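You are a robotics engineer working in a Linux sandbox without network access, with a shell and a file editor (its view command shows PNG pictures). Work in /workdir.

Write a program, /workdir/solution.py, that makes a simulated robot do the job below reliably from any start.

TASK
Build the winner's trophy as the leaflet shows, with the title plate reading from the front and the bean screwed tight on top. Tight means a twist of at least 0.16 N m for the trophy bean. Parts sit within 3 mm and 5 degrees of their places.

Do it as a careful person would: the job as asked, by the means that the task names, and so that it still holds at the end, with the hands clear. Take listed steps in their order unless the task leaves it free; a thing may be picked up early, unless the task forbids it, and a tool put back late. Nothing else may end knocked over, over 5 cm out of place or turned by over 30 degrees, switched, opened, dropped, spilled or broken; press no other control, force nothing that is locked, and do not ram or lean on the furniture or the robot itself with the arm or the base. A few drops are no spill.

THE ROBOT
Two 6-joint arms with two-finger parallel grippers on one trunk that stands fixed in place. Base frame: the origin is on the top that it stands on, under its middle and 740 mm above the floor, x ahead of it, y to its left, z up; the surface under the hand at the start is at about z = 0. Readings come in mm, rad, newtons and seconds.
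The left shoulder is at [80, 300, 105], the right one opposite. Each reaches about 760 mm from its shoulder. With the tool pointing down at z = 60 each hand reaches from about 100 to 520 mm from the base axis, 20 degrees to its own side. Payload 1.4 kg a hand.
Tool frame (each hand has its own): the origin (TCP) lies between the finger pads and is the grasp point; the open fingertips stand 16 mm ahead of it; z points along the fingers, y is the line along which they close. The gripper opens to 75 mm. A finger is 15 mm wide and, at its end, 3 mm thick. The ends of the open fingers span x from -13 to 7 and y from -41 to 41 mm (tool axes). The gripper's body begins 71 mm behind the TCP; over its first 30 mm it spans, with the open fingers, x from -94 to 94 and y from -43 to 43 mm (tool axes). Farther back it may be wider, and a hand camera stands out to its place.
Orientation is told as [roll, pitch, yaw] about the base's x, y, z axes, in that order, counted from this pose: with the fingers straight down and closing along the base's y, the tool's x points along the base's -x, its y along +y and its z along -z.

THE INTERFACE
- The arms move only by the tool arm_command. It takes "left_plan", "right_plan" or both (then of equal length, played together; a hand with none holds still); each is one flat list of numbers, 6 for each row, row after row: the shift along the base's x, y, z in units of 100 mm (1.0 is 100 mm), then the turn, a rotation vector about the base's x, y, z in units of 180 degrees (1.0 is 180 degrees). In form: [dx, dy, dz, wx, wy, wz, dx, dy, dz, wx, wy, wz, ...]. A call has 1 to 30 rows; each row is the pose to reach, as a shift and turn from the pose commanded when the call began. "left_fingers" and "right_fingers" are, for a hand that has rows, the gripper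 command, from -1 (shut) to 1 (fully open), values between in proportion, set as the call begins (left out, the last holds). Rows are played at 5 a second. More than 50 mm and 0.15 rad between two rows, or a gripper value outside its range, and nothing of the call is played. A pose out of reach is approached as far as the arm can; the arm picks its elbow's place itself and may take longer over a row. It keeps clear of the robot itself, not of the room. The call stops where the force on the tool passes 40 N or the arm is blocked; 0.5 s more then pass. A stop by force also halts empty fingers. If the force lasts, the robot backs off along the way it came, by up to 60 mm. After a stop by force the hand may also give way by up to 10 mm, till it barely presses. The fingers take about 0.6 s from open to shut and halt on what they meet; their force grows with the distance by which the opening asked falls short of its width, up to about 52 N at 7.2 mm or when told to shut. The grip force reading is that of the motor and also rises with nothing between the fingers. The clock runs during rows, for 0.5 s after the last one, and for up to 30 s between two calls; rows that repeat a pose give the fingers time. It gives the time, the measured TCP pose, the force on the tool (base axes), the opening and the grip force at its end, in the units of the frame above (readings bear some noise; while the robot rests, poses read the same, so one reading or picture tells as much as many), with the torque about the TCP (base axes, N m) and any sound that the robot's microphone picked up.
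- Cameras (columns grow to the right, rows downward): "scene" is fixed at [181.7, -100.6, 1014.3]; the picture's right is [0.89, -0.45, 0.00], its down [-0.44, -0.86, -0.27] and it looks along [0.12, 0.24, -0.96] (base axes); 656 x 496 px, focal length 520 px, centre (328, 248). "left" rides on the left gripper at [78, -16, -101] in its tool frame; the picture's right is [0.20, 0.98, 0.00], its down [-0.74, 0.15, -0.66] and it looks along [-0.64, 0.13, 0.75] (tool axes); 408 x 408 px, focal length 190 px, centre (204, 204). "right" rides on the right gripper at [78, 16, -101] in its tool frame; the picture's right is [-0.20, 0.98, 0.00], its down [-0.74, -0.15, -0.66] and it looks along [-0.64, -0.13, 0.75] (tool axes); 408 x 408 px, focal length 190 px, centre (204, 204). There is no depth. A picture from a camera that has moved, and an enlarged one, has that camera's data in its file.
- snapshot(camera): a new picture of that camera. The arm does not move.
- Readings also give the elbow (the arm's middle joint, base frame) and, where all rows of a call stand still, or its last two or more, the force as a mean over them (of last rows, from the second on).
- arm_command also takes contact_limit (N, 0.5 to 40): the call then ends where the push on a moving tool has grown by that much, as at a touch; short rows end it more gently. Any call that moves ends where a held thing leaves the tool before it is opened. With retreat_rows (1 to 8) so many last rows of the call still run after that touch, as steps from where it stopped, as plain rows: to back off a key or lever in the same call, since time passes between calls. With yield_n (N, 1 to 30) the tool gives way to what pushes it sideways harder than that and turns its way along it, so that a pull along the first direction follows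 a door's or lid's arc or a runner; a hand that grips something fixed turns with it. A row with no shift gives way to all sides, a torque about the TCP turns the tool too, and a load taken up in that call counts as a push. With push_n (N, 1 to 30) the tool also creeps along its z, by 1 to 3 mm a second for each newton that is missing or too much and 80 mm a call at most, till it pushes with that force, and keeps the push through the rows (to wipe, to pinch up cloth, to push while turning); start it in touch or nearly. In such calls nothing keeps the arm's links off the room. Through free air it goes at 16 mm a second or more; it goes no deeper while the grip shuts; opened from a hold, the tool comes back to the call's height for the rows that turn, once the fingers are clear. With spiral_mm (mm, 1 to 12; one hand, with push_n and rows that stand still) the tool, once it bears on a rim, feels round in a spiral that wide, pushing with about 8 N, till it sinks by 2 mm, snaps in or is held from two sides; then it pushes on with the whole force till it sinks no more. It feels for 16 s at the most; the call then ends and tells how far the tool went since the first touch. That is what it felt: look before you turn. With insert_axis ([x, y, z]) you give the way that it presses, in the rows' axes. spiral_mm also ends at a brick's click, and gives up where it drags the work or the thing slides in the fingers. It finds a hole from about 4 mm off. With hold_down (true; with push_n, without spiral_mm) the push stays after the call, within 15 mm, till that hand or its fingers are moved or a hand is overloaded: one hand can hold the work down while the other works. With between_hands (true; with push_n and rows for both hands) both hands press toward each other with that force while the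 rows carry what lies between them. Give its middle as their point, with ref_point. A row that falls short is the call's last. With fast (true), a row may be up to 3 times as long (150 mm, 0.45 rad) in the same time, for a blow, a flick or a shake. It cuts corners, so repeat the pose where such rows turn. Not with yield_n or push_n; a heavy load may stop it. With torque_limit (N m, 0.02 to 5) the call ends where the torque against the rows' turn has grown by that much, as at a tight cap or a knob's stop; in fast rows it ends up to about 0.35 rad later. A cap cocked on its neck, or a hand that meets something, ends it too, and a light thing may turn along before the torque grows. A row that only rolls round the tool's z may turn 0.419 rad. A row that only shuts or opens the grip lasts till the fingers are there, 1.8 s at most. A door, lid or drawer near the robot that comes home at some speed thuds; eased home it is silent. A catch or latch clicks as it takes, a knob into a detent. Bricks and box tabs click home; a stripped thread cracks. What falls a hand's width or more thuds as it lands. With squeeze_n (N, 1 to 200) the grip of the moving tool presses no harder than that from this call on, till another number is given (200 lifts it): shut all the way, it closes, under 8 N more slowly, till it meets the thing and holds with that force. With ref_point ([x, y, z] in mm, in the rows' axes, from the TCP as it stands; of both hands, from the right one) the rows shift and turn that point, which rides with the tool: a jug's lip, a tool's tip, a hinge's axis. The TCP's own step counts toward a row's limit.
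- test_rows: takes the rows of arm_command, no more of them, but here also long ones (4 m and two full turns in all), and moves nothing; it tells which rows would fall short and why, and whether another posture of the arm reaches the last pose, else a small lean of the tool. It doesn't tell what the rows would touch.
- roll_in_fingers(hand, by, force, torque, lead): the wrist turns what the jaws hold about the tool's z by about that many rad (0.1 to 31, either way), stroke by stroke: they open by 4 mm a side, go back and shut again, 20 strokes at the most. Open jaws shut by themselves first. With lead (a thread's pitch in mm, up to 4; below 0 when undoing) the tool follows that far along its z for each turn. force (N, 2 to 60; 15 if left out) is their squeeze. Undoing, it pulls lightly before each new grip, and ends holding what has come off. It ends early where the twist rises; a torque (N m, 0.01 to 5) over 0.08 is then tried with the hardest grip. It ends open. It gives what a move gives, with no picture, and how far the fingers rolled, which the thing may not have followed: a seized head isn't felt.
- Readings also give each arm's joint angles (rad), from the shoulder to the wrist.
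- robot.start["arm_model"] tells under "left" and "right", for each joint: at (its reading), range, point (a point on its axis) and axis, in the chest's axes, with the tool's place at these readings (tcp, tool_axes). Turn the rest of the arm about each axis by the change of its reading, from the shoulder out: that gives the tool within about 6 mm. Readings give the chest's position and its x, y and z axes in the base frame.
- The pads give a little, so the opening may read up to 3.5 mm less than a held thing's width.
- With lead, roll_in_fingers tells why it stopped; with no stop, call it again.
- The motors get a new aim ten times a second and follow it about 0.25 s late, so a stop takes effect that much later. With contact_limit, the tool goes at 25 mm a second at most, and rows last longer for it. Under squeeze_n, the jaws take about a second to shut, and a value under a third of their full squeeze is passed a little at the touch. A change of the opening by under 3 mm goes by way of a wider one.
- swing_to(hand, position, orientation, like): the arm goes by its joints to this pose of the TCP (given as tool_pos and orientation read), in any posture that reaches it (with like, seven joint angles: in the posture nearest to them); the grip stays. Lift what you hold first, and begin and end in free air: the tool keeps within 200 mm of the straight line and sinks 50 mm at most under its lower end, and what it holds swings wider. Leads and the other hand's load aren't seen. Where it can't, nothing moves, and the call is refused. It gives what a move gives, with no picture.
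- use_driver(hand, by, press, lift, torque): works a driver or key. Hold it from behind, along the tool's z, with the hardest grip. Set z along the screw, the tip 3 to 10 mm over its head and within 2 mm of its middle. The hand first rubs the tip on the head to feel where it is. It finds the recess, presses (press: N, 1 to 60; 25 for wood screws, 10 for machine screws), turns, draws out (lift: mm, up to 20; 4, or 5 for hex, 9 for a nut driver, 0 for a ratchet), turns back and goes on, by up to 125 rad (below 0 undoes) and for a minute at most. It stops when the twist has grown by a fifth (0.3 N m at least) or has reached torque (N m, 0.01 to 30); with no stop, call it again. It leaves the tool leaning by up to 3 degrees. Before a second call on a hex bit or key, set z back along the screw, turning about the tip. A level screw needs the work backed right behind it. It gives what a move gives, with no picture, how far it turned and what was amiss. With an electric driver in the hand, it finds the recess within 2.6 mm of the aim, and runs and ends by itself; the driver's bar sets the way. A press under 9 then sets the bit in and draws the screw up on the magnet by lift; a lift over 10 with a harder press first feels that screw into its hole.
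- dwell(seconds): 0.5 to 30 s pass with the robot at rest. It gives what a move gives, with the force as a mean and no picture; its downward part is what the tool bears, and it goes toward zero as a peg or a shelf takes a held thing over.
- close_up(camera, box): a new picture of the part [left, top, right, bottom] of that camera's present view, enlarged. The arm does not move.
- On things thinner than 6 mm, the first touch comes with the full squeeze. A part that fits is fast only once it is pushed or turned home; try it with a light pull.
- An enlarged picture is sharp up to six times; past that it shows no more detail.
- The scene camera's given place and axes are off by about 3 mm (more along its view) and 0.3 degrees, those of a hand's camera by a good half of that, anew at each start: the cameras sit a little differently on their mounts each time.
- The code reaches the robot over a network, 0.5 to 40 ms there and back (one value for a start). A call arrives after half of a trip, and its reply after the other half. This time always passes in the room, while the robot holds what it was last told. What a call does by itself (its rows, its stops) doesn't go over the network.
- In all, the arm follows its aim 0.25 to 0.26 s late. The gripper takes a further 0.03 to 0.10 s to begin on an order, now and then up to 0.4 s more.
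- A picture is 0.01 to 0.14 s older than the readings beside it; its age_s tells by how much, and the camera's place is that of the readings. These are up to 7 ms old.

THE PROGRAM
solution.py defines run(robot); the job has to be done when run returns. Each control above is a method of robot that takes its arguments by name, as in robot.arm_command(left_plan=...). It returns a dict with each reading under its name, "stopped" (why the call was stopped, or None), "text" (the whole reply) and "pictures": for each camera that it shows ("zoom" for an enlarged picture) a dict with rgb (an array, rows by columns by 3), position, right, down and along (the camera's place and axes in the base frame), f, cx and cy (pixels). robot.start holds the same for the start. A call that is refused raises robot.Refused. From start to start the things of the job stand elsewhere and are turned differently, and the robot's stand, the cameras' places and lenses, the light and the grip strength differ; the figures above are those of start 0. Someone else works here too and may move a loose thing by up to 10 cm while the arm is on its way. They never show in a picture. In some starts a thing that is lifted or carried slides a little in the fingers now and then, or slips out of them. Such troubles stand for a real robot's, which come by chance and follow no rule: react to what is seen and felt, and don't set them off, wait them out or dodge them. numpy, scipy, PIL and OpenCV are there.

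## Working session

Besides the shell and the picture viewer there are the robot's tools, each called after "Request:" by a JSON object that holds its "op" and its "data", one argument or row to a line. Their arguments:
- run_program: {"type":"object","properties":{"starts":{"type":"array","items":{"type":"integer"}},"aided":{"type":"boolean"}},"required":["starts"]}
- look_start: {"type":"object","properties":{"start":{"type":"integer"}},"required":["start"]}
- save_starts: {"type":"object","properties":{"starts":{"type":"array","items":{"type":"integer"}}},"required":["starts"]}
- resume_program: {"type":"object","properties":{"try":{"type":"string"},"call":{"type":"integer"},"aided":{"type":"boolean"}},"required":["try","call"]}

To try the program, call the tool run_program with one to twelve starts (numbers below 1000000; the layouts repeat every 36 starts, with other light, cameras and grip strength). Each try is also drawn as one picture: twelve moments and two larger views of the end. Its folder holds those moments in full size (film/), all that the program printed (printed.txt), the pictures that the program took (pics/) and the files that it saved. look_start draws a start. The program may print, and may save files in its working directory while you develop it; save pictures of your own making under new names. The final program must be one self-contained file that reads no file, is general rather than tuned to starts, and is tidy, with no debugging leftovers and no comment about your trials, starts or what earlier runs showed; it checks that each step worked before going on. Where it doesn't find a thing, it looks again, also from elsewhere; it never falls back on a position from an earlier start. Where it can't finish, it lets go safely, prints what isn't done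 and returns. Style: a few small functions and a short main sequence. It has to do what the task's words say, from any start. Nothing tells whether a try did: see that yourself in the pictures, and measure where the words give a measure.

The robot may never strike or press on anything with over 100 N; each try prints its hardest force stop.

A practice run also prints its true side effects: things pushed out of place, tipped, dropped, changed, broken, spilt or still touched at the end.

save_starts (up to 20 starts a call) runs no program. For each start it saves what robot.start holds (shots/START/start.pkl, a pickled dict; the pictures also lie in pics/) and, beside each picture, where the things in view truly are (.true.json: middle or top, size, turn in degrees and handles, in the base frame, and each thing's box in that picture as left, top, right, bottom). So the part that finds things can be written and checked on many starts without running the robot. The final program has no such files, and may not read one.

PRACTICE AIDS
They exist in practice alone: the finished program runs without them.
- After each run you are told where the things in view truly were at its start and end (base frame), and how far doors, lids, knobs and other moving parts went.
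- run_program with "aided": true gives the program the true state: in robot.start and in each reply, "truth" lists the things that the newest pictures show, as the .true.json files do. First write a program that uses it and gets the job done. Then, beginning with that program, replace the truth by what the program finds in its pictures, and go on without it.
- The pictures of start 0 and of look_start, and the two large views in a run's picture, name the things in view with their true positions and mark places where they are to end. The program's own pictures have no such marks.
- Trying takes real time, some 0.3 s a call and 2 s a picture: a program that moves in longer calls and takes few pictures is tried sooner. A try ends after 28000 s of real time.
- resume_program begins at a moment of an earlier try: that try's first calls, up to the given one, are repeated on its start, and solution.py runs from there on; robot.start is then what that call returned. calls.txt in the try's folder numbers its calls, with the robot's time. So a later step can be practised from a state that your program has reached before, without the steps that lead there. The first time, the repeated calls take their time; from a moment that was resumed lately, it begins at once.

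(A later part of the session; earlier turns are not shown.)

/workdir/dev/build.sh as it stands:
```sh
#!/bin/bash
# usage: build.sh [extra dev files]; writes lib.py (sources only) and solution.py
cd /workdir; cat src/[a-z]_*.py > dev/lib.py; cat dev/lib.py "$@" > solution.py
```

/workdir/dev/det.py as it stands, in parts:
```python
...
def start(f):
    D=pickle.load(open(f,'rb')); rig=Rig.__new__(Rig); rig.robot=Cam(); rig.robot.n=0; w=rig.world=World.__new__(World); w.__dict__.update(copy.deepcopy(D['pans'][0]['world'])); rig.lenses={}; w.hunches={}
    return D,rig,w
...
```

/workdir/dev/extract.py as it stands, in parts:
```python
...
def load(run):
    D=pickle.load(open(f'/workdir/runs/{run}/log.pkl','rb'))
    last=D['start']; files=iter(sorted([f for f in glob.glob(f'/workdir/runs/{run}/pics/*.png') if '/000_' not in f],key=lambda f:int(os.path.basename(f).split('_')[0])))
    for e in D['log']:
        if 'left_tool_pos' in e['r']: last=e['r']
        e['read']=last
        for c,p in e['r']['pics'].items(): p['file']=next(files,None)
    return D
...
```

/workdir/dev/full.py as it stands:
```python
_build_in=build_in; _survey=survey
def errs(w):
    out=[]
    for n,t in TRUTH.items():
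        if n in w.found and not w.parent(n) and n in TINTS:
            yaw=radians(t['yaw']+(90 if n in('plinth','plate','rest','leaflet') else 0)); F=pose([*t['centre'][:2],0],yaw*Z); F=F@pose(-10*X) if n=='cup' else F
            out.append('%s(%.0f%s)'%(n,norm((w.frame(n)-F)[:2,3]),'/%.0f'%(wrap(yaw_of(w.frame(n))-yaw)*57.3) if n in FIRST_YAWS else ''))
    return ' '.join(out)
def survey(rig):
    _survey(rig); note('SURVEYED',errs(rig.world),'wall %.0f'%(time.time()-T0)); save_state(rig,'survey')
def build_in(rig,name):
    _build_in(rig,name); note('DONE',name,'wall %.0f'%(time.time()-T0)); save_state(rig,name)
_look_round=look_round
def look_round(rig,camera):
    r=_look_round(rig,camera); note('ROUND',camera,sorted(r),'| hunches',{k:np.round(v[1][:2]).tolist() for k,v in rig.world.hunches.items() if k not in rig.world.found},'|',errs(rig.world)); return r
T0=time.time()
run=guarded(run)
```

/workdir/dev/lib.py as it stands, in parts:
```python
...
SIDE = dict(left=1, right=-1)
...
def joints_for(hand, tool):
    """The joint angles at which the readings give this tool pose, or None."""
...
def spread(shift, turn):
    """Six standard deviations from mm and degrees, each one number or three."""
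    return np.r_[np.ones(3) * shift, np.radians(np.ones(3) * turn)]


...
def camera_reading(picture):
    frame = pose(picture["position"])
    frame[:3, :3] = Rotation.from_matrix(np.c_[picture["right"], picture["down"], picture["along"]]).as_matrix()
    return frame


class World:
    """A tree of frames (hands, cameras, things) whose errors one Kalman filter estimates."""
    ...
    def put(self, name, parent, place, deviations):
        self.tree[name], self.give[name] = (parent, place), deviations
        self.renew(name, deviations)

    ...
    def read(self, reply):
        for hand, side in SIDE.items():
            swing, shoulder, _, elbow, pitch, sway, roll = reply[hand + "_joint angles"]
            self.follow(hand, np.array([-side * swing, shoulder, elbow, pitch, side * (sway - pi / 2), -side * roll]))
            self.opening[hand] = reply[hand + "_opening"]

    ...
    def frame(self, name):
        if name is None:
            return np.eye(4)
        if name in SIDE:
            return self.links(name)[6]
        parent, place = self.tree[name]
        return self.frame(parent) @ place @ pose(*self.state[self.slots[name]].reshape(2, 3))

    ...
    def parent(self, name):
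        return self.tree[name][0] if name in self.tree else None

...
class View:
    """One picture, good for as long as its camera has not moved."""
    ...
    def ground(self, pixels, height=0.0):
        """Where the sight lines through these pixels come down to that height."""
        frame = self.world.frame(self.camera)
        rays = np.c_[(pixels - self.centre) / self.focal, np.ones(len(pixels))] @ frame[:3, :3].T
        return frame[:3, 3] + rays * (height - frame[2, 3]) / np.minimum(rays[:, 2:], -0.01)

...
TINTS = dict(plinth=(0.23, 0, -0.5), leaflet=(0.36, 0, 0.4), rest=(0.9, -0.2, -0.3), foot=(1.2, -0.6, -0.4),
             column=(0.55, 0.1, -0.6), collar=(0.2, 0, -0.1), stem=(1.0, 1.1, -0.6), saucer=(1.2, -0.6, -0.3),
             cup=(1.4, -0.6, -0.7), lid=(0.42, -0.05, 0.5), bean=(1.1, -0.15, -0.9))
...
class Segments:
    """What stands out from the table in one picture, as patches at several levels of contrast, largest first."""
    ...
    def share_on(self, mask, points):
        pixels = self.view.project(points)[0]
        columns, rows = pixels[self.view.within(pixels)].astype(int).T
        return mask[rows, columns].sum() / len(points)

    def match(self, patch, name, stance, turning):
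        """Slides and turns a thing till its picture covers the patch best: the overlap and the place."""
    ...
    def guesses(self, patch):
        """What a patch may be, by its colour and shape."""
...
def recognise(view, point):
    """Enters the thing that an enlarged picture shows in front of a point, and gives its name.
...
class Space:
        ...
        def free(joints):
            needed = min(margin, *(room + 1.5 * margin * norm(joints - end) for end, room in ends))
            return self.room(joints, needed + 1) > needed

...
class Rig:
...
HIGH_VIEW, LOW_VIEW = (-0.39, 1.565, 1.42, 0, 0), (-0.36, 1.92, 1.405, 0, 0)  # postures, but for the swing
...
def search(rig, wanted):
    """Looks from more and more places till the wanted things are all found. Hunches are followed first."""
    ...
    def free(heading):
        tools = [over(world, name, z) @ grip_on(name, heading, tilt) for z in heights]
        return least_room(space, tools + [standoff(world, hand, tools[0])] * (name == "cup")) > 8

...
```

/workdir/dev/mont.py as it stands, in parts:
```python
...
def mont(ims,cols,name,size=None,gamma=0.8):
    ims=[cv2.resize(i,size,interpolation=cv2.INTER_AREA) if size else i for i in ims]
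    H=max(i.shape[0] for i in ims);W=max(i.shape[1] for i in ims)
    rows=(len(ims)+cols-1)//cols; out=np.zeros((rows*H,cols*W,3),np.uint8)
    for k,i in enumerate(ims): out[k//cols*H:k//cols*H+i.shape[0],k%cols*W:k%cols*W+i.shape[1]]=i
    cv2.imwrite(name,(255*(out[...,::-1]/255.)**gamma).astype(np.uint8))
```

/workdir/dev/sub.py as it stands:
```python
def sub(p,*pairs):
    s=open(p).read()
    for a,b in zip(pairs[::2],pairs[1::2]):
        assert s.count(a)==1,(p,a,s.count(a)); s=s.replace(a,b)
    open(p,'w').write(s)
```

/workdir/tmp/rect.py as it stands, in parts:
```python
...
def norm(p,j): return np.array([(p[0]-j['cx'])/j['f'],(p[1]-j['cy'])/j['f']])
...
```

```bash
cd /workdir; ls runs/039_start175 runs/039_start175/pics | head -30; ls runs/039_start175/pics | wc -l; grep -c . runs/039_start175/calls.txt; sed -n 1,40p runs/039_start175/calls.txt | cut -c1-130; cat dev/mont.py; cat dev/wl.py
```

```text
runs/039_start175:
calls.txt
film
film.png
pics
printed.txt
solution.py

runs/039_start175/pics:
000_left.json
000_left.png
000_right.json
000_right.png
000_scene.json
000_scene.png
001_scene.json
001_scene.png
002_zoom.json
002_zoom.png
003_zoom.json
003_zoom.png
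004_zoom.json
004_zoom.png
005_zoom.json
005_zoom.png
006_zoom.json
006_zoom.png
007_zoom.json
007_zoom.png
008_zoom.json
644
352
1 0.1 s snapshot
2 0.2 s close_up
3 0.6 s close_up
4 1.3 s close_up
5 1.4 s close_up
6 2.2 s close_up
7 3.2 s close_up
8 4.5 s close_up
9 5.0 s close_up
10 5.7 s close_up
11 5.8 s close_up
12 6.0 s close_up
13 6.4 s close_up
14 7.1 s close_up
15 7.3 s close_up
16 7.5 s close_up
17 7.7 s close_up
18 9.9 s arm_command
19 9.9 s close_up
20 12.3 s arm_command
21 14.6 s arm_command
22 14.6 s snapshot
23 14.7 s close_up
24 15.0 s close_up
25 15.7 s close_up
26 16.6 s close_up
27 16.7 s close_up
28 17.5 s close_up
29 18.4 s close_up
30 18.7 s close_up
31 19.2 s close_up
32 20.0 s close_up
33 20.1 s close_up
34 22.5 s arm_command
35 22.5 s snapshot
36 22.6 s close_up
37 22.9 s close_up
38 23.5 s close_up
39 24.1 s close_up
40 24.9 s close_up
import cv2,numpy as np
def mont(ims,cols,name,size=None,gamma=0.8):
    ims=[cv2.resize(i,size,interpolation=cv2.INTER_AREA) if size else i for i in ims]
    H=max(i.shape[0] for i in ims);W=max(i.shape[1] for i in ims)
    rows=(len(ims)+cols-1)//cols; out=np.zeros((rows*H,cols*W,3),np.uint8)
    for k,i in enumerate(ims): out[k//cols*H:k//cols*H+i.shape[0],k%cols*W:k%cols*W+i.shape[1]]=i
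    cv2.imwrite(name,(255*(out[...,::-1]/255.)**gamma).astype(np.uint8))
exec(open('/workdir/dev/dry.py').read().split("if __name__=='__main__'")[0])
def world_at(run,n):
    D=pickle.load(open(f'/workdir/runs/{run}/log.pkl','rb')); w=World(D['start']); L=[e for e in D['log'] if e['n']<=n]
    e=[e for e in L if e['tree']][-1]; T=e.get('after') or e['tree']; w.read([e for e in L if 'left_tool_pos' in e['r']][-1]['r'])
    for k,(par,F) in T.items():
        if k in SOLIDS and k!='fingertips':
            if par in SIDE: w.put(k,par,inv(e['hands'][par])@F,spread(1,1))
            elif par=='plinth': w.put(k,par,inv(T['plinth'][1])@F,spread(1,1))
            else: w.put(k,None,F,spread(1,1))
            w.found.add(k)
    return w
```

View /workdir/runs/039_start175/film.png

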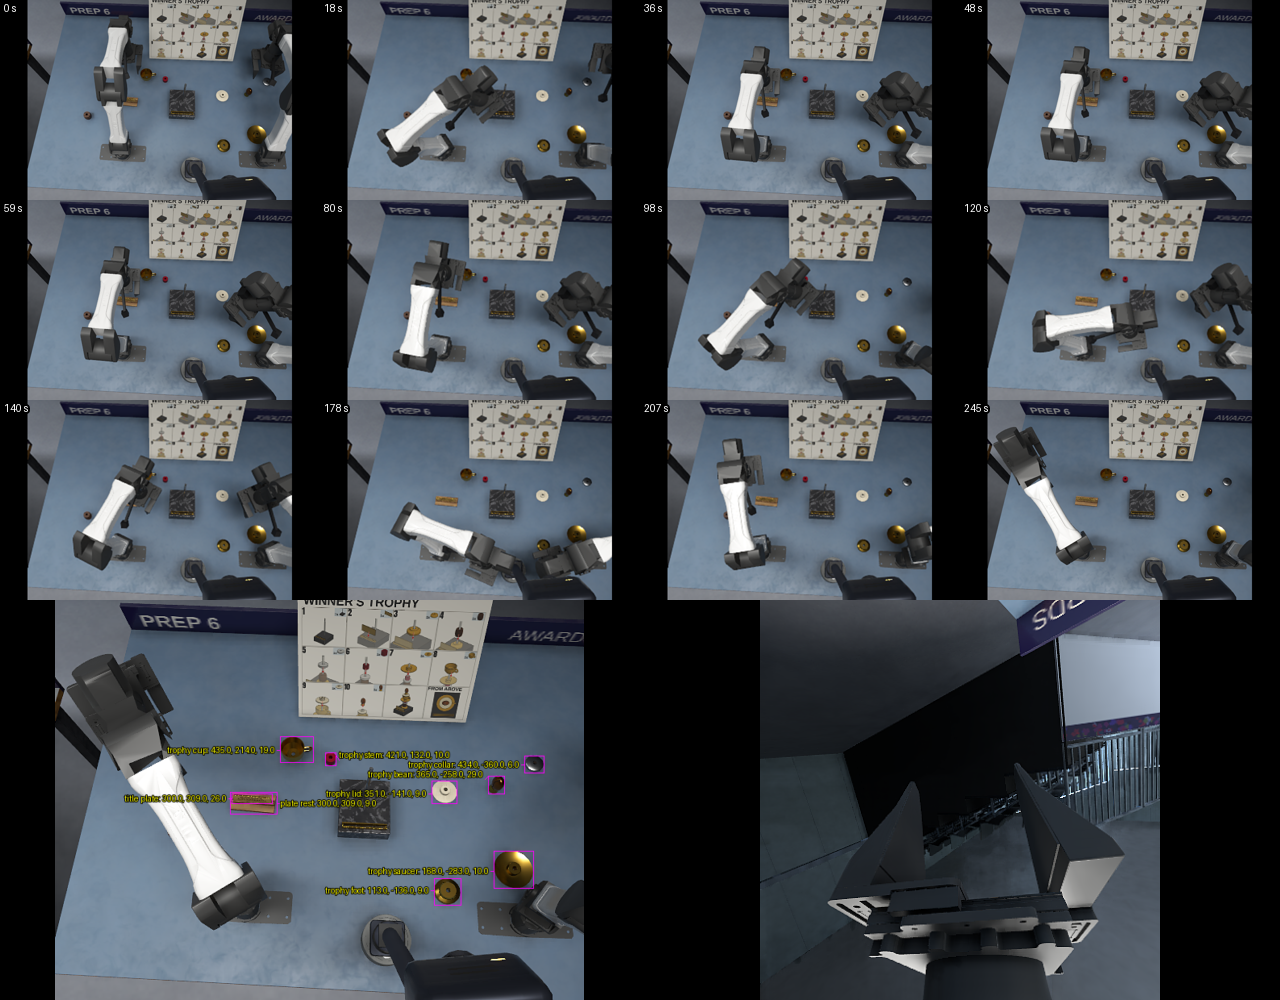

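Request:
{"op": "save_starts", "data": {
  "starts": [175]
}}

```text
shots/175: start.pkl, pics/000_scene.true.json, pics/000_right.true.json, pics/000_left.true.json
```

```bash
cd /workdir && cat runs/039_start175/pics/002_zoom.json; echo; cat > tmp/r175.py <<'E'
import sys,json,glob,pickle; sys.path.insert(0,'/workdir/dev')
import numpy as np,cv2
from mont import mont
P=np.array([168,-283,10.]); ims=[]
for f in sorted(glob.glob('/workdir/runs/039_start175/pics/*_zoom.json')):
    j=json.load(open(f)); im=cv2.imread(f[:-5]+'.png')[...,::-1].copy()
    R=np.array([j['right'],j['down'],j['along']]); l=R@(P-j['position']); 
    if l[2]<10: continue
    u=l[:2]/l[2]*j['f']+(j['cx'],j['cy']); s=np.array(im.shape[1::-1])
    if (abs(u-s/2)<s/3.5).all():
        print(f[-13:],np.round(j['position']),round(j['f']),u.round()); cv2.putText(im,f[-13:-10],(5,30),0,1,(255,255,255),2); ims.append(im)
mont(ims[:24],6,'/workdir/tmp/m.png',(220,200))
E
python tmp/r175.py
```

```text
{"position": [-127.4, 121.6, 1082.2], "right": [0.0507, -0.9987, 0.0], "down": [-0.9218, -0.0468, -0.3848], "along": [0.3843, 0.0195, -0.923], "f": 847.7, "cx": 214.5, "cy": 343.2, "age_s": 0.038}
005_zoom.json [-127.  122. 1082.] 3556 [339. 292.]
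030_zoom.json [ 98. 221. 316.] 1142 [172. 147.]
067_zoom.json [-127.  122. 1082.] 3452 [302. 288.]
079_zoom.json [-127.  122. 1082.] 3452 [302. 288.]
094_zoom.json [-127.  122. 1082.] 3452 [302. 288.]
106_zoom.json [-127.  122. 1082.] 3452 [302. 288.]
117_zoom.json [-127.  122. 1082.] 3452 [302. 288.]
128_zoom.json [-127.  122. 1082.] 3452 [302. 288.]
192_zoom.json [109. 226. 314.] 1035 [156. 154.]
215_zoom.json [-127.  122. 1082.] 3434 [299. 282.]
226_zoom.json [ 59. 218. 256.] 1142 [199. 154.]
310_zoom.json [-127.  122. 1082.] 3376 [300. 287.]
352_zoom.json [ 56. 206. 317.] 1142 [193. 140.]
```

View /workdir/tmp/m.png

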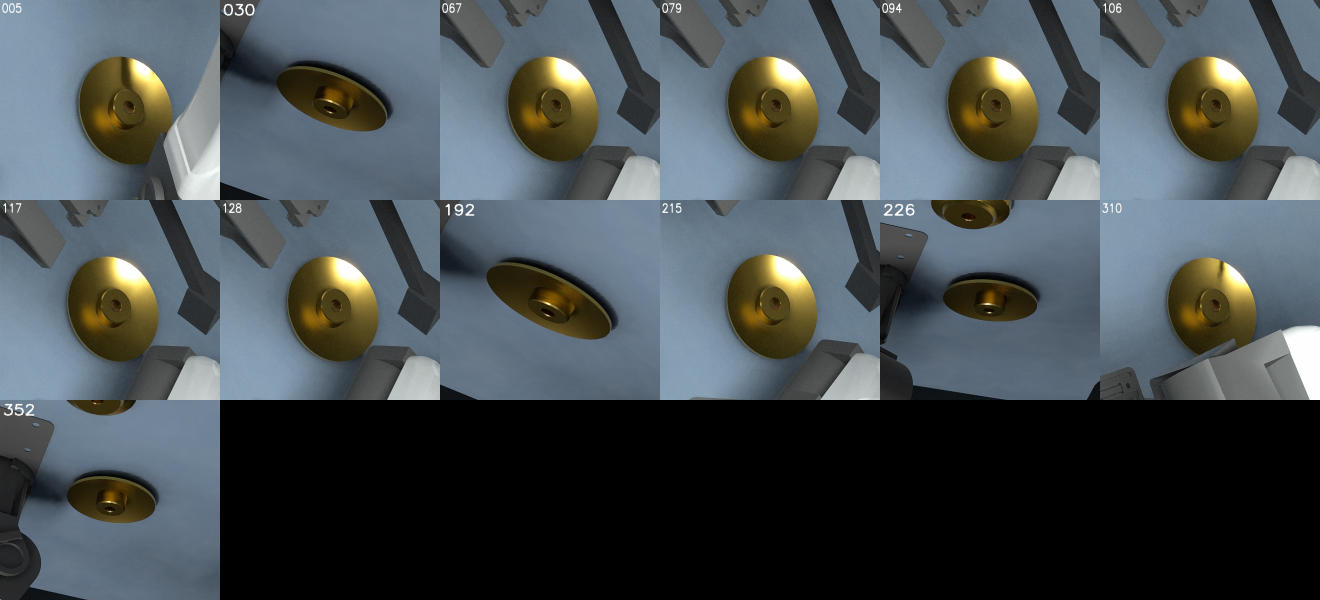

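```bash
cd /workdir && export OMP_NUM_THREADS=1; cat src/[a-z]_*.py > dev/lib.py; cat > tmp/r175b.py <<'E'
import sys,json,glob,pickle; sys.path.insert(0,'/workdir/dev')
exec(open('/workdir/dev/lib.py').read())
def note(*a): print(*a)
st=pickle.load(open('/workdir/shots/175/start.pkl','rb'))
for n in ('005','067','215','310'):
    f='/workdir/runs/039_start175/pics/%s_zoom.json'%n
    j=json.load(open(f)); j['rgb']=cv2.imread(f[:-5]+'.png')[...,::-1].copy()
    w=World(st); 
    for h in SIDE: w.joints[h]=np.r_[-0.6,HIGH_VIEW] if h=='left' else np.r_[-1.2,HIGH_VIEW]
    v=View(w,'scene',j); S=Segments(v); pt=np.array([168,-283,0.])
    print(n,'free',S.free.mean(),[ (int(p.sum()),np.median(S.tints[p],axis=0).round(2).tolist()) for p in S.patches if S.share_on(p,pt[None])])
    print(recognise(v,pt),w.hunches)
E
python tmp/r175b.py
```

```text
005 free 0.8278422501966956 [(52049, [1.4199999570846558, -0.6600000262260437, -1.100000023841858]), (51392, [1.4199999570846558, -0.6600000262260437, -1.1100000143051147]), (50638, [1.4199999570846558, -0.6600000262260437, -1.1200000047683716]), (48823, [1.4199999570846558, -0.6600000262260437, -1.1399999856948853])]
tried saucer 0.84 0.90 0 s0.9| cup 0.70 0.34 -166 s1.0|
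saucer {}
067 free 0.7882572777340676 [(50192, [1.409999966621399, -0.6600000262260437, -0.9300000071525574]), (49194, [1.409999966621399, -0.6600000262260437, -0.9300000071525574]), (48179, [1.4199999570846558, -0.6700000166893005, -0.9399999976158142]), (44631, [1.4199999570846558, -0.6700000166893005, -0.9700000286102295])]
tried saucer 0.89 0.87 0 s0.8|
None {'saucer': (np.float64(1.76333301125011), array([ 174.80555782, -294.4134263 ,    0.        ]))}
215 free 0.7764555468135327 [(49640, [1.4199999570846558, -0.6600000262260437, -0.8899999856948853]), (48643, [1.4199999570846558, -0.6600000262260437, -0.8999999761581421]), (47668, [1.4199999570846558, -0.6700000166893005, -0.9100000262260437]), (43982, [1.4299999475479126, -0.6700000166893005, -0.9399999976158142])]
tried saucer 0.90 0.88 0 s0.9|
saucer {}
310 free 0.7808320220298978 [(62732, [1.3799999952316284, -0.6299999952316284, -0.8700000047683716]), (44929, [1.4199999570846558, -0.6499999761581421, -1.0499999523162842]), (44130, [1.4199999570846558, -0.6600000262260437, -1.059999942779541]), (42461, [1.4199999570846558, -0.6600000262260437, -1.0800000429153442])]
tried saucer 0.83 0.86 0 s0.9| cup 0.72 0.36 169 s1.0|
saucer {}
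```

```bash
cd /workdir && dev/build.sh dev/hooks.py dev/full.py && echo built
```

```text
built
```

Request:
{"op": "run_program", "data": {
  "starts": [175],
  "aided": true
}}

```text
start 175: the program ran to its end; ended at 247 s after 320 calls; force stops 0; side effects: none; picture: runs/041_start175/film.png
truly, at the start (base frame, mm): title plate middle [300.0, 309.0, 26.0], turned -93.0 degrees; trophy foot middle [113.0, -136.0, 9.0], turned -166.0 degrees; trophy column middle [216.0, 476.0, 17.0], turned -55.0 degrees; trophy collar middle [434.0, -360.0, 6.0], turned -150.0 degrees; trophy stem middle [421.0, 132.0, 10.0], turned -99.0 degrees; trophy saucer middle [168.0, -283.0, 10.0], turned 99.0 degrees; trophy cup middle [435.0, 214.0, 19.0], turned -82.0 degrees; trophy lid middle [351.0, -141.0, 9.0], turned 90.0 degrees; trophy bean middle [365.0, -258.0, 29.0], turned 20.0 degrees; plate rest middle [300.0, 309.0, 9.0], turned -93.0 degrees; trophy plinth middle [290.0, 50.0, 105.0], turned -90.0 degrees; leaflet middle [637.0, 9.0, 133.0], turned -90.0 degrees
truly, at the end (base frame, mm): title plate middle [300.0, 309.0, 26.0], turned -93.0 degrees; trophy foot middle [113.0, -136.0, 9.0], turned -166.0 degrees; trophy collar middle [434.0, -360.0, 6.0], turned -150.0 degrees; trophy stem middle [421.0, 132.0, 10.0], turned -99.0 degrees; trophy saucer middle [168.0, -283.0, 10.0], turned 99.0 degrees; trophy cup middle [435.0, 214.0, 19.0], turned -82.0 degrees; trophy lid middle [351.0, -141.0, 9.0], turned 90.0 degrees; trophy bean middle [365.0, -258.0, 29.0], turned 20.0 degrees; plate rest middle [300.0, 309.0, 9.0], turned -93.0 degrees
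Not done: plate, foot, column, collar, stem, saucer, cup, lid, bean (not found: saucer)
```

```bash
cd /workdir && grep -E "saucer|search" runs/041_start175/notes.txt | grep -v ROUND | grep -v "   fit" | cut -c1-170 | head -70
```

```text
[5] tried saucer 0.83 0.88 0 s0.6| cup 0.84 0.31 177 s0.8|
[44] search ['collar', 'saucer'] saucer scene None
[50] tried saucer 0.85 0.93 0 s0.8| cup 0.71 0.35 -173 s1.0|
[54] search ['collar', 'saucer'] saucer scene None
[59] tried saucer 0.85 0.90 0 s0.8| cup 0.71 0.33 -174 s1.0|
[62] search ['collar', 'saucer'] saucer scene None
[67] tried saucer 0.85 0.92 0 s0.8| cup 0.71 0.31 -175 s1.0|
[70] search ['collar', 'saucer'] saucer scene None
[76] tried saucer 0.85 0.91 0 s0.8| cup 0.71 0.28 -174 s1.0|
[81] search ['collar', 'saucer'] saucer scene None
[87] tried saucer 0.85 0.93 0 s0.8| cup 0.71 0.34 -175 s1.0|
[91] search ['collar', 'saucer'] None scene None
[97] tried saucer 0.85 0.91 0 s0.8| cup 0.71 0.32 -175 s1.0|
[100] search ['collar', 'saucer'] None left None
[109] search ['collar', 'saucer'] None right None
[119] search ['collar', 'saucer'] None left [-0.17 -0.39  1.56  1.42  0.    0.  ]
[126] search ['collar', 'saucer'] None right [ 0.17 -0.39  1.56  1.42  0.    0.  ]
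[134] search ['saucer'] None left [ 0.61 -0.39  1.56  1.42  0.    0.  ]
[139] search ['saucer'] None right [-0.61 -0.39  1.56  1.42  0.    0.  ]
[142] search ['saucer'] None left [-0.79 -0.39  1.56  1.42  0.    0.  ]
[153] search ['saucer'] None right [ 0.79 -0.39  1.56  1.42  0.    0.  ]
[164] search ['saucer'] None scene None
[170] tried saucer 0.89 0.89 0 s0.8|
[173] search ['saucer'] None left [-1.4  -0.36  1.92  1.41  0.    0.  ]
[180] search ['saucer'] None right [ 1.4  -0.36  1.92  1.41  0.    0.  ]
[189] search ['saucer'] None left [-0.44 -0.36  1.92  1.41  0.    0.  ]
[194] tried cup 0.98 0.88 -83 s0.9| saucer 0.84 0.11 0 s0.8|
[197] search ['saucer'] None right [ 0.44 -0.36  1.92  1.41  0.    0.  ]
[200] tried saucer 0.98 0.95 0 s0.8|
[208] search ['saucer'] None left [ 0.52 -0.36  1.92  1.41  0.    0.  ]
[214] search ['saucer'] None right [-0.52 -0.36  1.92  1.41  0.    0.  ]
[220] search ['saucer'] None left [ 1.48 -0.36  1.92  1.41  0.    0.  ]
[226] search ['saucer'] None right [-1.48 -0.36  1.92  1.41  0.    0.  ]
[229] search ['saucer'] None left [-1.92 -0.36  1.92  1.41  0.    0.  ]
[238] search ['saucer'] None right [ 1.92 -0.36  1.92  1.41  0.    0.  ]
[246] search ['saucer'] None scene None
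[252] tried saucer 0.87 0.89 0 s0.8|
[261] search ['saucer'] None left [ 1.4  -0.39  1.56  1.42  0.    0.  ]
[269] search ['saucer'] None right [-1.4  -0.39  1.56  1.42  0.    0.  ]
[272] search ['saucer'] None left [ 0.17 -0.39  1.56  1.42  0.    0.  ]
[280] search ['saucer'] None right [-0.17 -0.39  1.56  1.42  0.    0.  ]
[285] search ['saucer'] None left [-1.4  -0.39  1.56  1.42  0.    0.  ]
[293] search ['saucer'] None right [ 1.4  -0.39  1.56  1.42  0.    0.  ]
[304] search ['saucer'] None scene None
[316] search ['saucer'] None None None
```

```bash
cd /workdir && cat > tmp/ins.py <<'E'
import glob,re,pickle,numpy as np,collections
out=collections.defaultdict(list)
for d in sorted(glob.glob('/workdir/runs/0[34]*_start*')):
    try: L=open(d+'/notes.txt').read().splitlines(); D=pickle.load(open(d+'/log.pkl','rb'))
    except Exception: continue
    if int(d.split('/')[-1][:3])<31: continue
    byn={e['n']:e for e in D['log']}; T={t['name'].split()[-1]:t for t in D['start'].get('truth') or []}
    first={}
    for e in D['log']:
        for t in e['r'].get('truth') or []: first.setdefault(t['name'].split()[-1],t)
    first.update(T)
    for l in L:
        if 'SURVEYED' in l: break
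        m=re.match(r'\[(\d+)\] tried (.*)',l)
        if not m or not m.group(2).strip(): continue
        g=[x.split() for x in m.group(2).split('|') if x.strip()]
        name,sc,sh,yaw,s=g[0][0],float(g[0][1]),float(g[0][2]),float(g[0][3]),float(g[0][4][1:])
        merit=sc+sh; rival=max([1.3]+[float(x[1])+float(x[2]) for x in g[1:]])
        if name=='leaflet' or merit<rival+.1 or name not in first: continue
        p=byn[int(m.group(1))]['r']['pics'].get('zoom')
        if not p: continue
        R=np.array([p['right'],p['down'],p['along']]); c=np.array(first[name]['centre'],float); c[2]=min(c[2],25); lo=R@(c-p['position']); u=lo[:2]/lo[2]*p['f']+(p['cx'],p['cy'])
        sz=np.array([656,496]) if p['position'][2]>800 else np.array([408,408])
        ok=lo[2]>0 and (abs(u-sz/2)<sz*.5).all()
        ty=first[name]['yaw']+(90 if name in('plinth','rest') else 0); dy=(yaw-ty+180)%360-180
        if name in('rest','bean'): dy=(dy+90)%180-90
        if name in('plinth','cup','rest','bean') and abs(dy)>25: ok='yaw'
        out[round(s,1)].append((ok,name,round(merit,2),d.split('/')[-1],m.group(1)))
for s in sorted(out):
    v=out[s]; bad=[x for x in v if x[0] is not True and x[0] is not np.True_]
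    print(s,len(v),'bad',len(bad),[(str(b[0]),*b[1:]) for b in bad[:7]])
E
python tmp/ins.py
```

```text
0.5 99 bad 24 [('False', 'rest', 1.77, '031_start110', '26'), ('False', 'column', 1.9, '031_start110', '27'), ('False', 'foot', 1.85, '031_start116', '37'), ('False', 'rest', 1.97, '031_start118', '27'), ('False', 'rest', 1.62, '034_start121', '27'), ('False', 'collar', 1.85, '034_start125', '41'), ('False', 'foot', 1.84, '034_start129', '100')]
0.6 65 bad 13 [('yaw', 'cup', 1.45, '031_start116', '52'), ('False', 'stem', 1.91, '031_start117', '22'), ('False', 'plinth', 1.63, '034_start131', '183'), ('yaw', 'cup', 1.77, '035_start137', '8'), ('False', 'column', 1.9, '035_start140', '28'), ('False', 'column', 1.89, '036_start110', '27'), ('yaw', 'cup', 1.49, '036_start116', '52')]
0.7 36 bad 5 [('False', 'stem', 1.79, '035_start137', '25'), ('False', 'stem', 1.81, '035_start137', '57'), ('False', 'bean', 1.76, '035_start139', '33'), ('yaw', 'cup', 1.79, '035_start141', '25'), ('False', 'stem', 1.71, '037_start151', '27')]
0.8 161 bad 14 [('yaw', 'cup', 1.84, '031_start116', '7'), ('False', 'collar', 1.51, '031_start118', '29'), ('yaw', 'cup', 1.63, '031_start119', '55'), ('yaw', 'cup', 1.63, '031_start119', '71'), ('yaw', 'cup', 1.63, '031_start119', '85'), ('yaw', 'cup', 1.63, '031_start119', '101'), ('yaw', 'cup', 1.63, '031_start119', '117')]
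0.9 66 bad 2 [('False', 'stem', 1.95, '037_start145', '133'), ('False', 'collar', 1.48, '038_start154', '26')]
1.0 1678 bad 13 [('yaw', 'bean', 1.49, '034_start121', '33'), ('False', 'stem', 1.8, '035_start140', '29'), ('False', 'stem', 1.93, '035_start141', '45'), ('yaw', 'bean', 1.81, '036_start109', '31'), ('False', 'bean', 1.74, '036_start109', '53'), ('yaw', 'bean', 1.65, '036_start113', '28'), ('False', 'stem', 1.95, '036_start141', '43')]
1.1 34 bad 0 []
1.2 5 bad 0 []
1.3 22 bad 0 []
1.4 4 bad 0 []
1.5 146 bad 0 []
```

```bash
cd /workdir && export OMP_NUM_THREADS=1; cat > tmp/r175c.py <<'E'
import sys,json,glob,pickle; sys.path.insert(0,'/workdir/dev')
exec(open('/workdir/dev/lib.py').read())
def note(*a): print(*a)
st=pickle.load(open('/workdir/shots/175/start.pkl','rb'))
for n,sw in (('030',.96),('192',-.61),('226',1.4),('352',-.6)):
    f='/workdir/runs/039_start175/pics/%s_zoom.json'%n
    j=json.load(open(f)); j['rgb']=cv2.imread(f[:-5]+'.png')[...,::-1].copy()
    w=World(st); w.joints['left']=joints_for('left',camera_reading(j)@inv(w.tree['left camera'][1])); w.joints['right']=np.r_[sw,HIGH_VIEW]
    v=View(w,'left',j); S=Segments(v); pt=v.ground(np.array([[204.,204]]))[0]
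    print(n,w.joints['left'].round(2),pt.round(),'free %.2f'%S.free.mean(),[ (int(p.sum()),np.median(S.tints[p],axis=0).astype(float).round(2).tolist()) for p in S.patches if S.share_on(p,pt[None])])
    for p in S.patches[:2]: print('   ',[(g.name,round(g.score,2),round(g.in_sight,2)) for g in S.guesses(p)], S.match(p,'saucer',np.eye(4),False)[0])
    print(recognise(v,pt),w.hunches)
E
python tmp/r175c.py; grep -n "ROUND" runs/041_start175/notes.txt | sed -n '3p;16p;18p' | cut -c1-260
```

```text
030 [-0.95 -0.41  1.57  1.42 -0.02  0.02] [ 191. -319.    0.] free 0.97 [(19347, [1.36, -0.6, -1.35]), (18759, [1.37, -0.61, -1.35]), (18258, [1.38, -0.61, -1.35]), (17807, [1.39, -0.61, -1.35])]
    [('cup', np.float64(0.72), np.float64(1.0)), ('cup', np.float64(0.72), np.float64(1.0)), ('cup', np.float64(0.64), np.float64(1.0)), ('cup', np.float64(0.72), np.float64(1.0)), ('cup', np.float64(0.72), np.float64(1.0)), ('cup', np.float64(0.72), np.float64(1.0)), ('cup', np.float64(0.64), np.float64(1.0)), ('cup', np.float64(0.72), np.float64(1.0))] 0.9035740109492821
    [('cup', np.float64(0.71), np.float64(1.0)), ('cup', np.float64(0.71), np.float64(1.0)), ('cup', np.float64(0.64), np.float64(1.0)), ('cup', np.float64(0.72), np.float64(1.0)), ('cup', np.float64(0.72), np.float64(1.0)), ('cup', np.float64(0.72), np.float64(1.0)), ('cup', np.float64(0.64), np.float64(1.0)), ('cup', np.float64(0.71), np.float64(1.0))] 0.9291535716188143
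tried cup 0.72 0.30 -167 s1.0|
None {}
192 [-0.79 -0.41  1.59  1.41 -0.01 -0.01] [ 189. -304.    0.] free 1.00 [(22821, [1.37, -0.62, -1.35]), (22214, [1.38, -0.62, -1.35]), (21636, [1.39, -0.63, -1.35]), (21133, [1.4, -0.63, -1.35])]
    [('foot', np.float64(0.37), np.float64(1.0)), ('cup', np.float64(0.71), np.float64(1.0)), ('cup', np.float64(0.71), np.float64(1.0)), ('cup', np.float64(0.64), np.float64(1.0)), ('cup', np.float64(0.72), np.float64(1.0)), ('cup', np.float64(0.72), np.float64(1.0)), ('cup', np.float64(0.72), np.float64(1.0)), ('cup', np.float64(0.65), np.float64(1.0)), ('cup', np.float64(0.72), np.float64(1.0))] 0.9355868462480322
    [('foot', np.float64(0.39), np.float64(1.0)), ('cup', np.float64(0.7), np.float64(1.0)), ('cup', np.float64(0.7), np.float64(1.0)), ('cup', np.float64(0.64), np.float64(1.0)), ('cup', np.float64(0.71), np.float64(1.0)), ('cup', np.float64(0.71), np.float64(1.0)), ('cup', np.float64(0.71), np.float64(1.0)), ('cup', np.float64(0.64), np.float64(1.0)), ('cup', np.float64(0.7), np.float64(1.0))] 0.9543864370290636
tried cup 0.72 0.14 -166 s1.0|
None {}
226 [-1.4  -0.34  1.91  1.4   0.01  0.  ] [ 188. -345.   -0.] free 0.79 [(13256, [1.25, -0.52, -1.42]), (12527, [1.27, -0.53, -1.42]), (12008, [1.28, -0.54, -1.41]), (11648, [1.29, -0.54, -1.41])]
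    [('cup', np.float64(0.69), np.float64(1.0)), ('cup', np.float64(0.69), np.float64(1.0)), ('cup', np.float64(0.61), np.float64(1.0)), ('cup', np.float64(0.69), np.float64(1.0)), ('cup', np.float64(0.69), np.float64(1.0)), ('cup', np.float64(0.69), np.float64(1.0)), ('cup', np.float64(0.61), np.float64(1.0)), ('cup', np.float64(0.69), np.float64(1.0))] 0.7877052885339761
    [('cup', np.float64(0.67), np.float64(1.0)), ('cup', np.float64(0.67), np.float64(1.0)), ('cup', np.float64(0.58), np.float64(1.0)), ('cup', np.float64(0.67), np.float64(1.0)), ('cup', np.float64(0.67), np.float64(1.0)), ('cup', np.float64(0.67), np.float64(1.0)), ('cup', np.float64(0.58), np.float64(1.0)), ('cup', np.float64(0.67), np.float64(1.0))] 0.8297821402920756
tried cup 0.69 0.20 6 s1.0|
None {}
352 [-1.42 -0.4   1.56  1.41 -0.   -0.02] [ 194. -343.    0.] free 0.81 [(13067, [1.39, -0.62, -1.37]), (12736, [1.39, -0.62, -1.37]), (12402, [1.4, -0.62, -1.37]), (12094, [1.41, -0.63, -1.37])]
    [('cup', np.float64(0.71), np.float64(1.0)), ('cup', np.float64(0.71), np.float64(1.0)), ('cup', np.float64(0.62), np.float64(1.0)), ('cup', np.float64(0.71), np.float64(1.0)), ('cup', np.float64(0.71), np.float64(1.0)), ('cup', np.float64(0.71), np.float64(1.0)), ('cup', np.float64(0.62), np.float64(1.0)), ('cup', np.float64(0.71), np.float64(1.0))] 0.8351698806244261
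    [('cup', np.float64(0.71), np.float64(1.0)), ('cup', np.float64(0.71), np.float64(1.0)), ('cup', np.float64(0.62), np.float64(1.0)), ('cup', np.float64(0.71), np.float64(1.0)), ('cup', np.float64(0.71), np.float64(1.0)), ('cup', np.float64(0.71), np.float64(1.0)), ('cup', np.float64(0.62), np.float64(1.0)), ('cup', np.float64(0.71), np.float64(1.0))] 0.8545326223337516
tried cup 0.71 0.13 -165 s1.0|
None {}
58:[44] ROUND right ['column', 'leaflet', 'lid', 'plinth', 'rest', 'stem'] | hunches {'saucer': [168.0, -288.0]} | foot(4) column(3) stem(3) cup(3/0) lid(4) bean(5/2) rest(3/1) plinth(4/-0) leaflet(4/0)
213:[153] ROUND left ['bean', 'cup', 'foot', 'leaflet', 'lid', 'plinth', 'stem'] | hunches {'saucer': [168.0, -288.0]} | foot(7) column(4) collar(8) stem(6) cup(5/-0) lid(7) bean(8/1) rest(5/0) plinth(6/-0) leaflet(8/0)
243:[173] ROUND scene ['foot', 'leaflet', 'lid', 'plinth'] | hunches {'saucer': [164.0, -289.0]} | foot(7) column(3) collar(8) stem(6) cup(5/-0) lid(7) bean(8/1) rest(5/0) plinth(6/-0) leaflet(8/0)
```

```bash
cd /workdir && export OMP_NUM_THREADS=1; cat > dev/tints.py <<'E'
import sys,json,glob,pickle,re,os
exec(open('/workdir/dev/lib.py').read())
def note(*a): pass
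out=[]
runs=[d for d in sorted(glob.glob('/workdir/runs/0[34]*_start*')) if int(d.split('/')[-1][:3]) in (31,34,35,37,38,41) and os.path.exists(d+'/log.pkl')]
for d in runs[int(sys.argv[1])::2]:
    D=pickle.load(open(d+'/log.pkl','rb')); N=open(d+'/notes.txt').read()
    m=re.search(r'\[(\d+)\] SURVEYED',N); end=int(m.group(1)) if m else 10**6
    tried={int(x) for x in re.findall(r'\[(\d+)\] tried',N) if int(x)<end}
    T={}
    for e in [dict(r=D['start'])]+D['log']:
        for t in e['r'].get('truth') or []: T.setdefault(t['name'].split()[-1],t)
    w=World(D['start'])
    for e in D['log']:
        if e['n']>end: break
        if 'left_tool_pos' in e['r']: w.read(e['r'])
        if e['n'] not in tried: continue
        f=d+'/pics/%03d_zoom.png'%e['n']
        if not os.path.exists(f): continue
        cam=e['args']['camera']; p=dict(e['r']['pics']['zoom'],rgb=cv2.imread(f)[...,::-1].copy())
        F=e['tree'][cam+' camera'][1]; par=w.parent(cam+' camera'); w.put(cam+' camera',par,inv(w.frame(par))@F,spread(1,.2))
        v=View(w,cam,p); S=Segments(v)
        if not S.patches: continue
        c=v.size//2; P=[q for q in S.patches if q[c[1],c[0]]]
        if not P: continue
        pix=np.argwhere(P[0]); 
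        if pix.min()<2 or (pix.max(0)>=v.size[::-1]-2).any(): continue
        best=[]
        for n,t in T.items():
            if n in TINTS and n!='leaflet':
                cz=np.array([*t['centre'][:2],min(t['centre'][2],25)]); best.append((norm(v.ground(pix.mean(0)[None,::-1],cz[2])[0]-cz),n))
        dist,n=min(best)
        if dist<35: out.append((n,cam=='scene',np.median(S.tints[P[0]],axis=0),d.split('/')[-1],e['n'],dist))
pickle.dump(out,open('/workdir/tmp/tints%s.pkl'%sys.argv[1],'wb'))
E
(timeout 550 python dev/tints.py 0 & timeout 550 python dev/tints.py 1; wait); cat > tmp/tst.py <<'E'
import pickle,numpy as np
exec(open('/workdir/dev/lib.py').read())
np.set_printoptions(precision=2,suppress=True,linewidth=170)
O=pickle.load(open('/workdir/tmp/tints0.pkl','rb'))+pickle.load(open('/workdir/tmp/tints1.pkl','rb'))
for n,u in TINTS.items():
    A=np.array([o[2] for o in O if o[0]==n])
    if not len(A): continue
    le=.08+.35*hypot(*u[:2]); odd=norm((A-u)/(le,.6*le,.5),axis=1)
    print('%-7s'%n,len(A),u,'warm',np.percentile(A[:,0],[1,50,99]),'red',np.percentile(A[:,1],[1,50,99]),'light',np.percentile(A[:,2],[0,2,16,50,84,98,100]),'odd',np.percentile(odd,[50,90,98]),(odd>2).sum())
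E
python tmp/tst.py
```

```text
plinth  70 (0.23, 0, -0.5) warm [0.24 0.26 1.58] red [-0.68  0.03  1.16] light [-1.19 -1.14 -0.74 -0.68 -0.58 -0.01  0.54] odd [ 0.59  9.68 12.65] 16
rest    73 (0.9, -0.2, -0.3) warm [0.25 0.84 1.58] red [-0.7  -0.09  0.33] light [-1.01 -0.93 -0.54 -0.22 -0.15  0.23  0.51] odd [0.55 2.   3.2 ] 7
foot    78 (1.2, -0.6, -0.4) warm [0.25 1.32 1.47] red [-0.68 -0.62  1.65] light [-1.39 -1.22 -0.92 -0.68 -0.17  0.53  0.6 ] odd [0.86 2.72 5.02] 27
column  96 (0.55, 0.1, -0.6) warm [0.22 0.94 1.52] red [-0.66 -0.05  1.78] light [-1.29 -1.18 -1.   -0.57 -0.02  0.59  0.62] odd [2.49 5.65 8.8 ] 61
collar  53 (0.2, 0, -0.1) warm [0.21 0.68 1.48] red [-0.68 -0.05  0.86] light [-1.23 -1.2  -1.03 -0.59 -0.03  0.53  1.03] odd [ 3.66 10.75 11.54] 36
stem    88 (1.0, 1.1, -0.6) warm [0.18 0.94 1.68] red [-0.71 -0.08  1.73] light [-1.35 -1.2  -0.95 -0.63 -0.23  0.58  0.6 ] odd [3.45 4.88 5.05] 83
saucer  86 (1.2, -0.6, -0.3) warm [0.27 1.31 1.46] red [-0.69 -0.63  0.3 ] light [-1.15 -1.03 -0.79 -0.52 -0.18  0.53  0.54] odd [0.87 2.66 2.76] 22
cup     82 (1.4, -0.6, -0.7) warm [0.25 1.5  2.11] red [-0.87 -0.61  1.17] light [-1.42 -1.24 -1.01 -0.87 -0.4   0.44  0.53] odd [0.98 2.67 4.73] 16
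lid     90 (0.42, -0.05, 0.5) warm [0.26 0.49 1.46] red [-0.66 -0.05  1.52] light [-1.34 -1.28 -0.88 -0.33  0.54  0.58  0.64] odd [ 2.5   7.34 12.06] 50
bean    90 (1.1, -0.15, -0.9) warm [0.21 0.99 1.86] red [-0.69  0.    1.61] light [-1.37 -1.23 -0.97 -0.69 -0.22  0.53  0.59] odd [1.93 4.97 6.04] 41
```

```bash
cd /workdir && export OMP_NUM_THREADS=1; python - <<'E'
import sys; sys.path.insert(0,'dev')
from sub import sub
sub('dev/tints.py',"""    w=World(D['start'])
""","""    w=World(D['start']); key=lambda j:(round(j['f']),round(j['cx']),round(j['cy']),*np.round(j['position']).tolist())
    files={}
    for g in sorted(glob.glob(d+'/pics/*_zoom.json')): files.setdefault(key(json.load(open(g))),[]).append(g[:-5]+'.png')
""","""        f=d+'/pics/%03d_zoom.png'%e['n']
        if not os.path.exists(f): continue
""","""        f=files.get(key(e['r']['pics']['zoom']))
        if not f: continue
        f=f.pop(0)
""")
E
(timeout 550 python dev/tints.py 0 & timeout 550 python dev/tints.py 1; wait); python tmp/tst.py
```

```text
plinth  173 (0.23, 0, -0.5) warm [0.23 0.27 0.31] red [-0.01  0.04  0.05] light [-0.99 -0.88 -0.79 -0.69 -0.6  -0.01  0.15] odd [0.67 0.88 1.09] 0
rest    155 (0.9, -0.2, -0.3) warm [0.6  0.93 1.04] red [-0.16 -0.12 -0.03] light [-0.68 -0.57 -0.39 -0.28 -0.2  -0.13 -0.11] odd [0.42 0.66 0.89] 0
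foot    182 (1.2, -0.6, -0.4) warm [1.07 1.33 1.42] red [-0.68 -0.62 -0.47] light [-1.12 -1.01 -0.84 -0.73 -0.56 -0.34  0.29] odd [0.7  1.09 1.3 ] 1
column  177 (0.55, 0.1, -0.6) warm [0.37 0.7  0.87] red [0.06 0.12 0.15] light [-1.38 -1.28 -1.08 -0.86 -0.56 -0.25 -0.1 ] odd [0.99 1.25 1.45] 0
collar  142 (0.2, 0, -0.1) warm [0.2  0.27 0.37] red [-0.01  0.01  0.03] light [-0.77 -0.68 -0.35 -0.11  0.02  0.17  0.52] odd [0.59 1.09 1.35] 0
stem    175 (1.0, 1.1, -0.6) warm [0.62 1.11 1.48] red [0.47 1.3  1.92] light [-1.2  -1.16 -0.97 -0.76 -0.56 -0.29 -0.11] odd [0.95 1.97 2.34] 17
saucer  183 (1.2, -0.6, -0.3) warm [1.   1.39 1.49] red [-0.69 -0.65 -0.47] light [-1.42 -1.37 -1.13 -0.64 -0.33 -0.06  0.09] odd [0.8  1.85 2.15] 13
cup     183 (1.4, -0.6, -0.7) warm [0.99 1.47 2.18] red [-0.91 -0.6  -0.45] light [-1.33 -1.15 -1.03 -0.88 -0.71 -0.6  -0.55] odd [0.64 1.19 1.59] 1
lid     185 (0.42, -0.05, 0.5) warm [0.29 0.47 0.51] red [-0.06 -0.05 -0.03] light [0.05 0.34 0.44 0.53 0.58 0.64 0.73] odd [0.29 0.41 0.5 ] 0
bean    165 (1.1, -0.15, -0.9) warm [0.8  1.14 1.47] red [-0.24 -0.16 -0.04] light [-1.27 -1.22 -1.14 -1.01 -0.92 -0.85 -0.82] odd [0.5  0.73 0.98] 0
```

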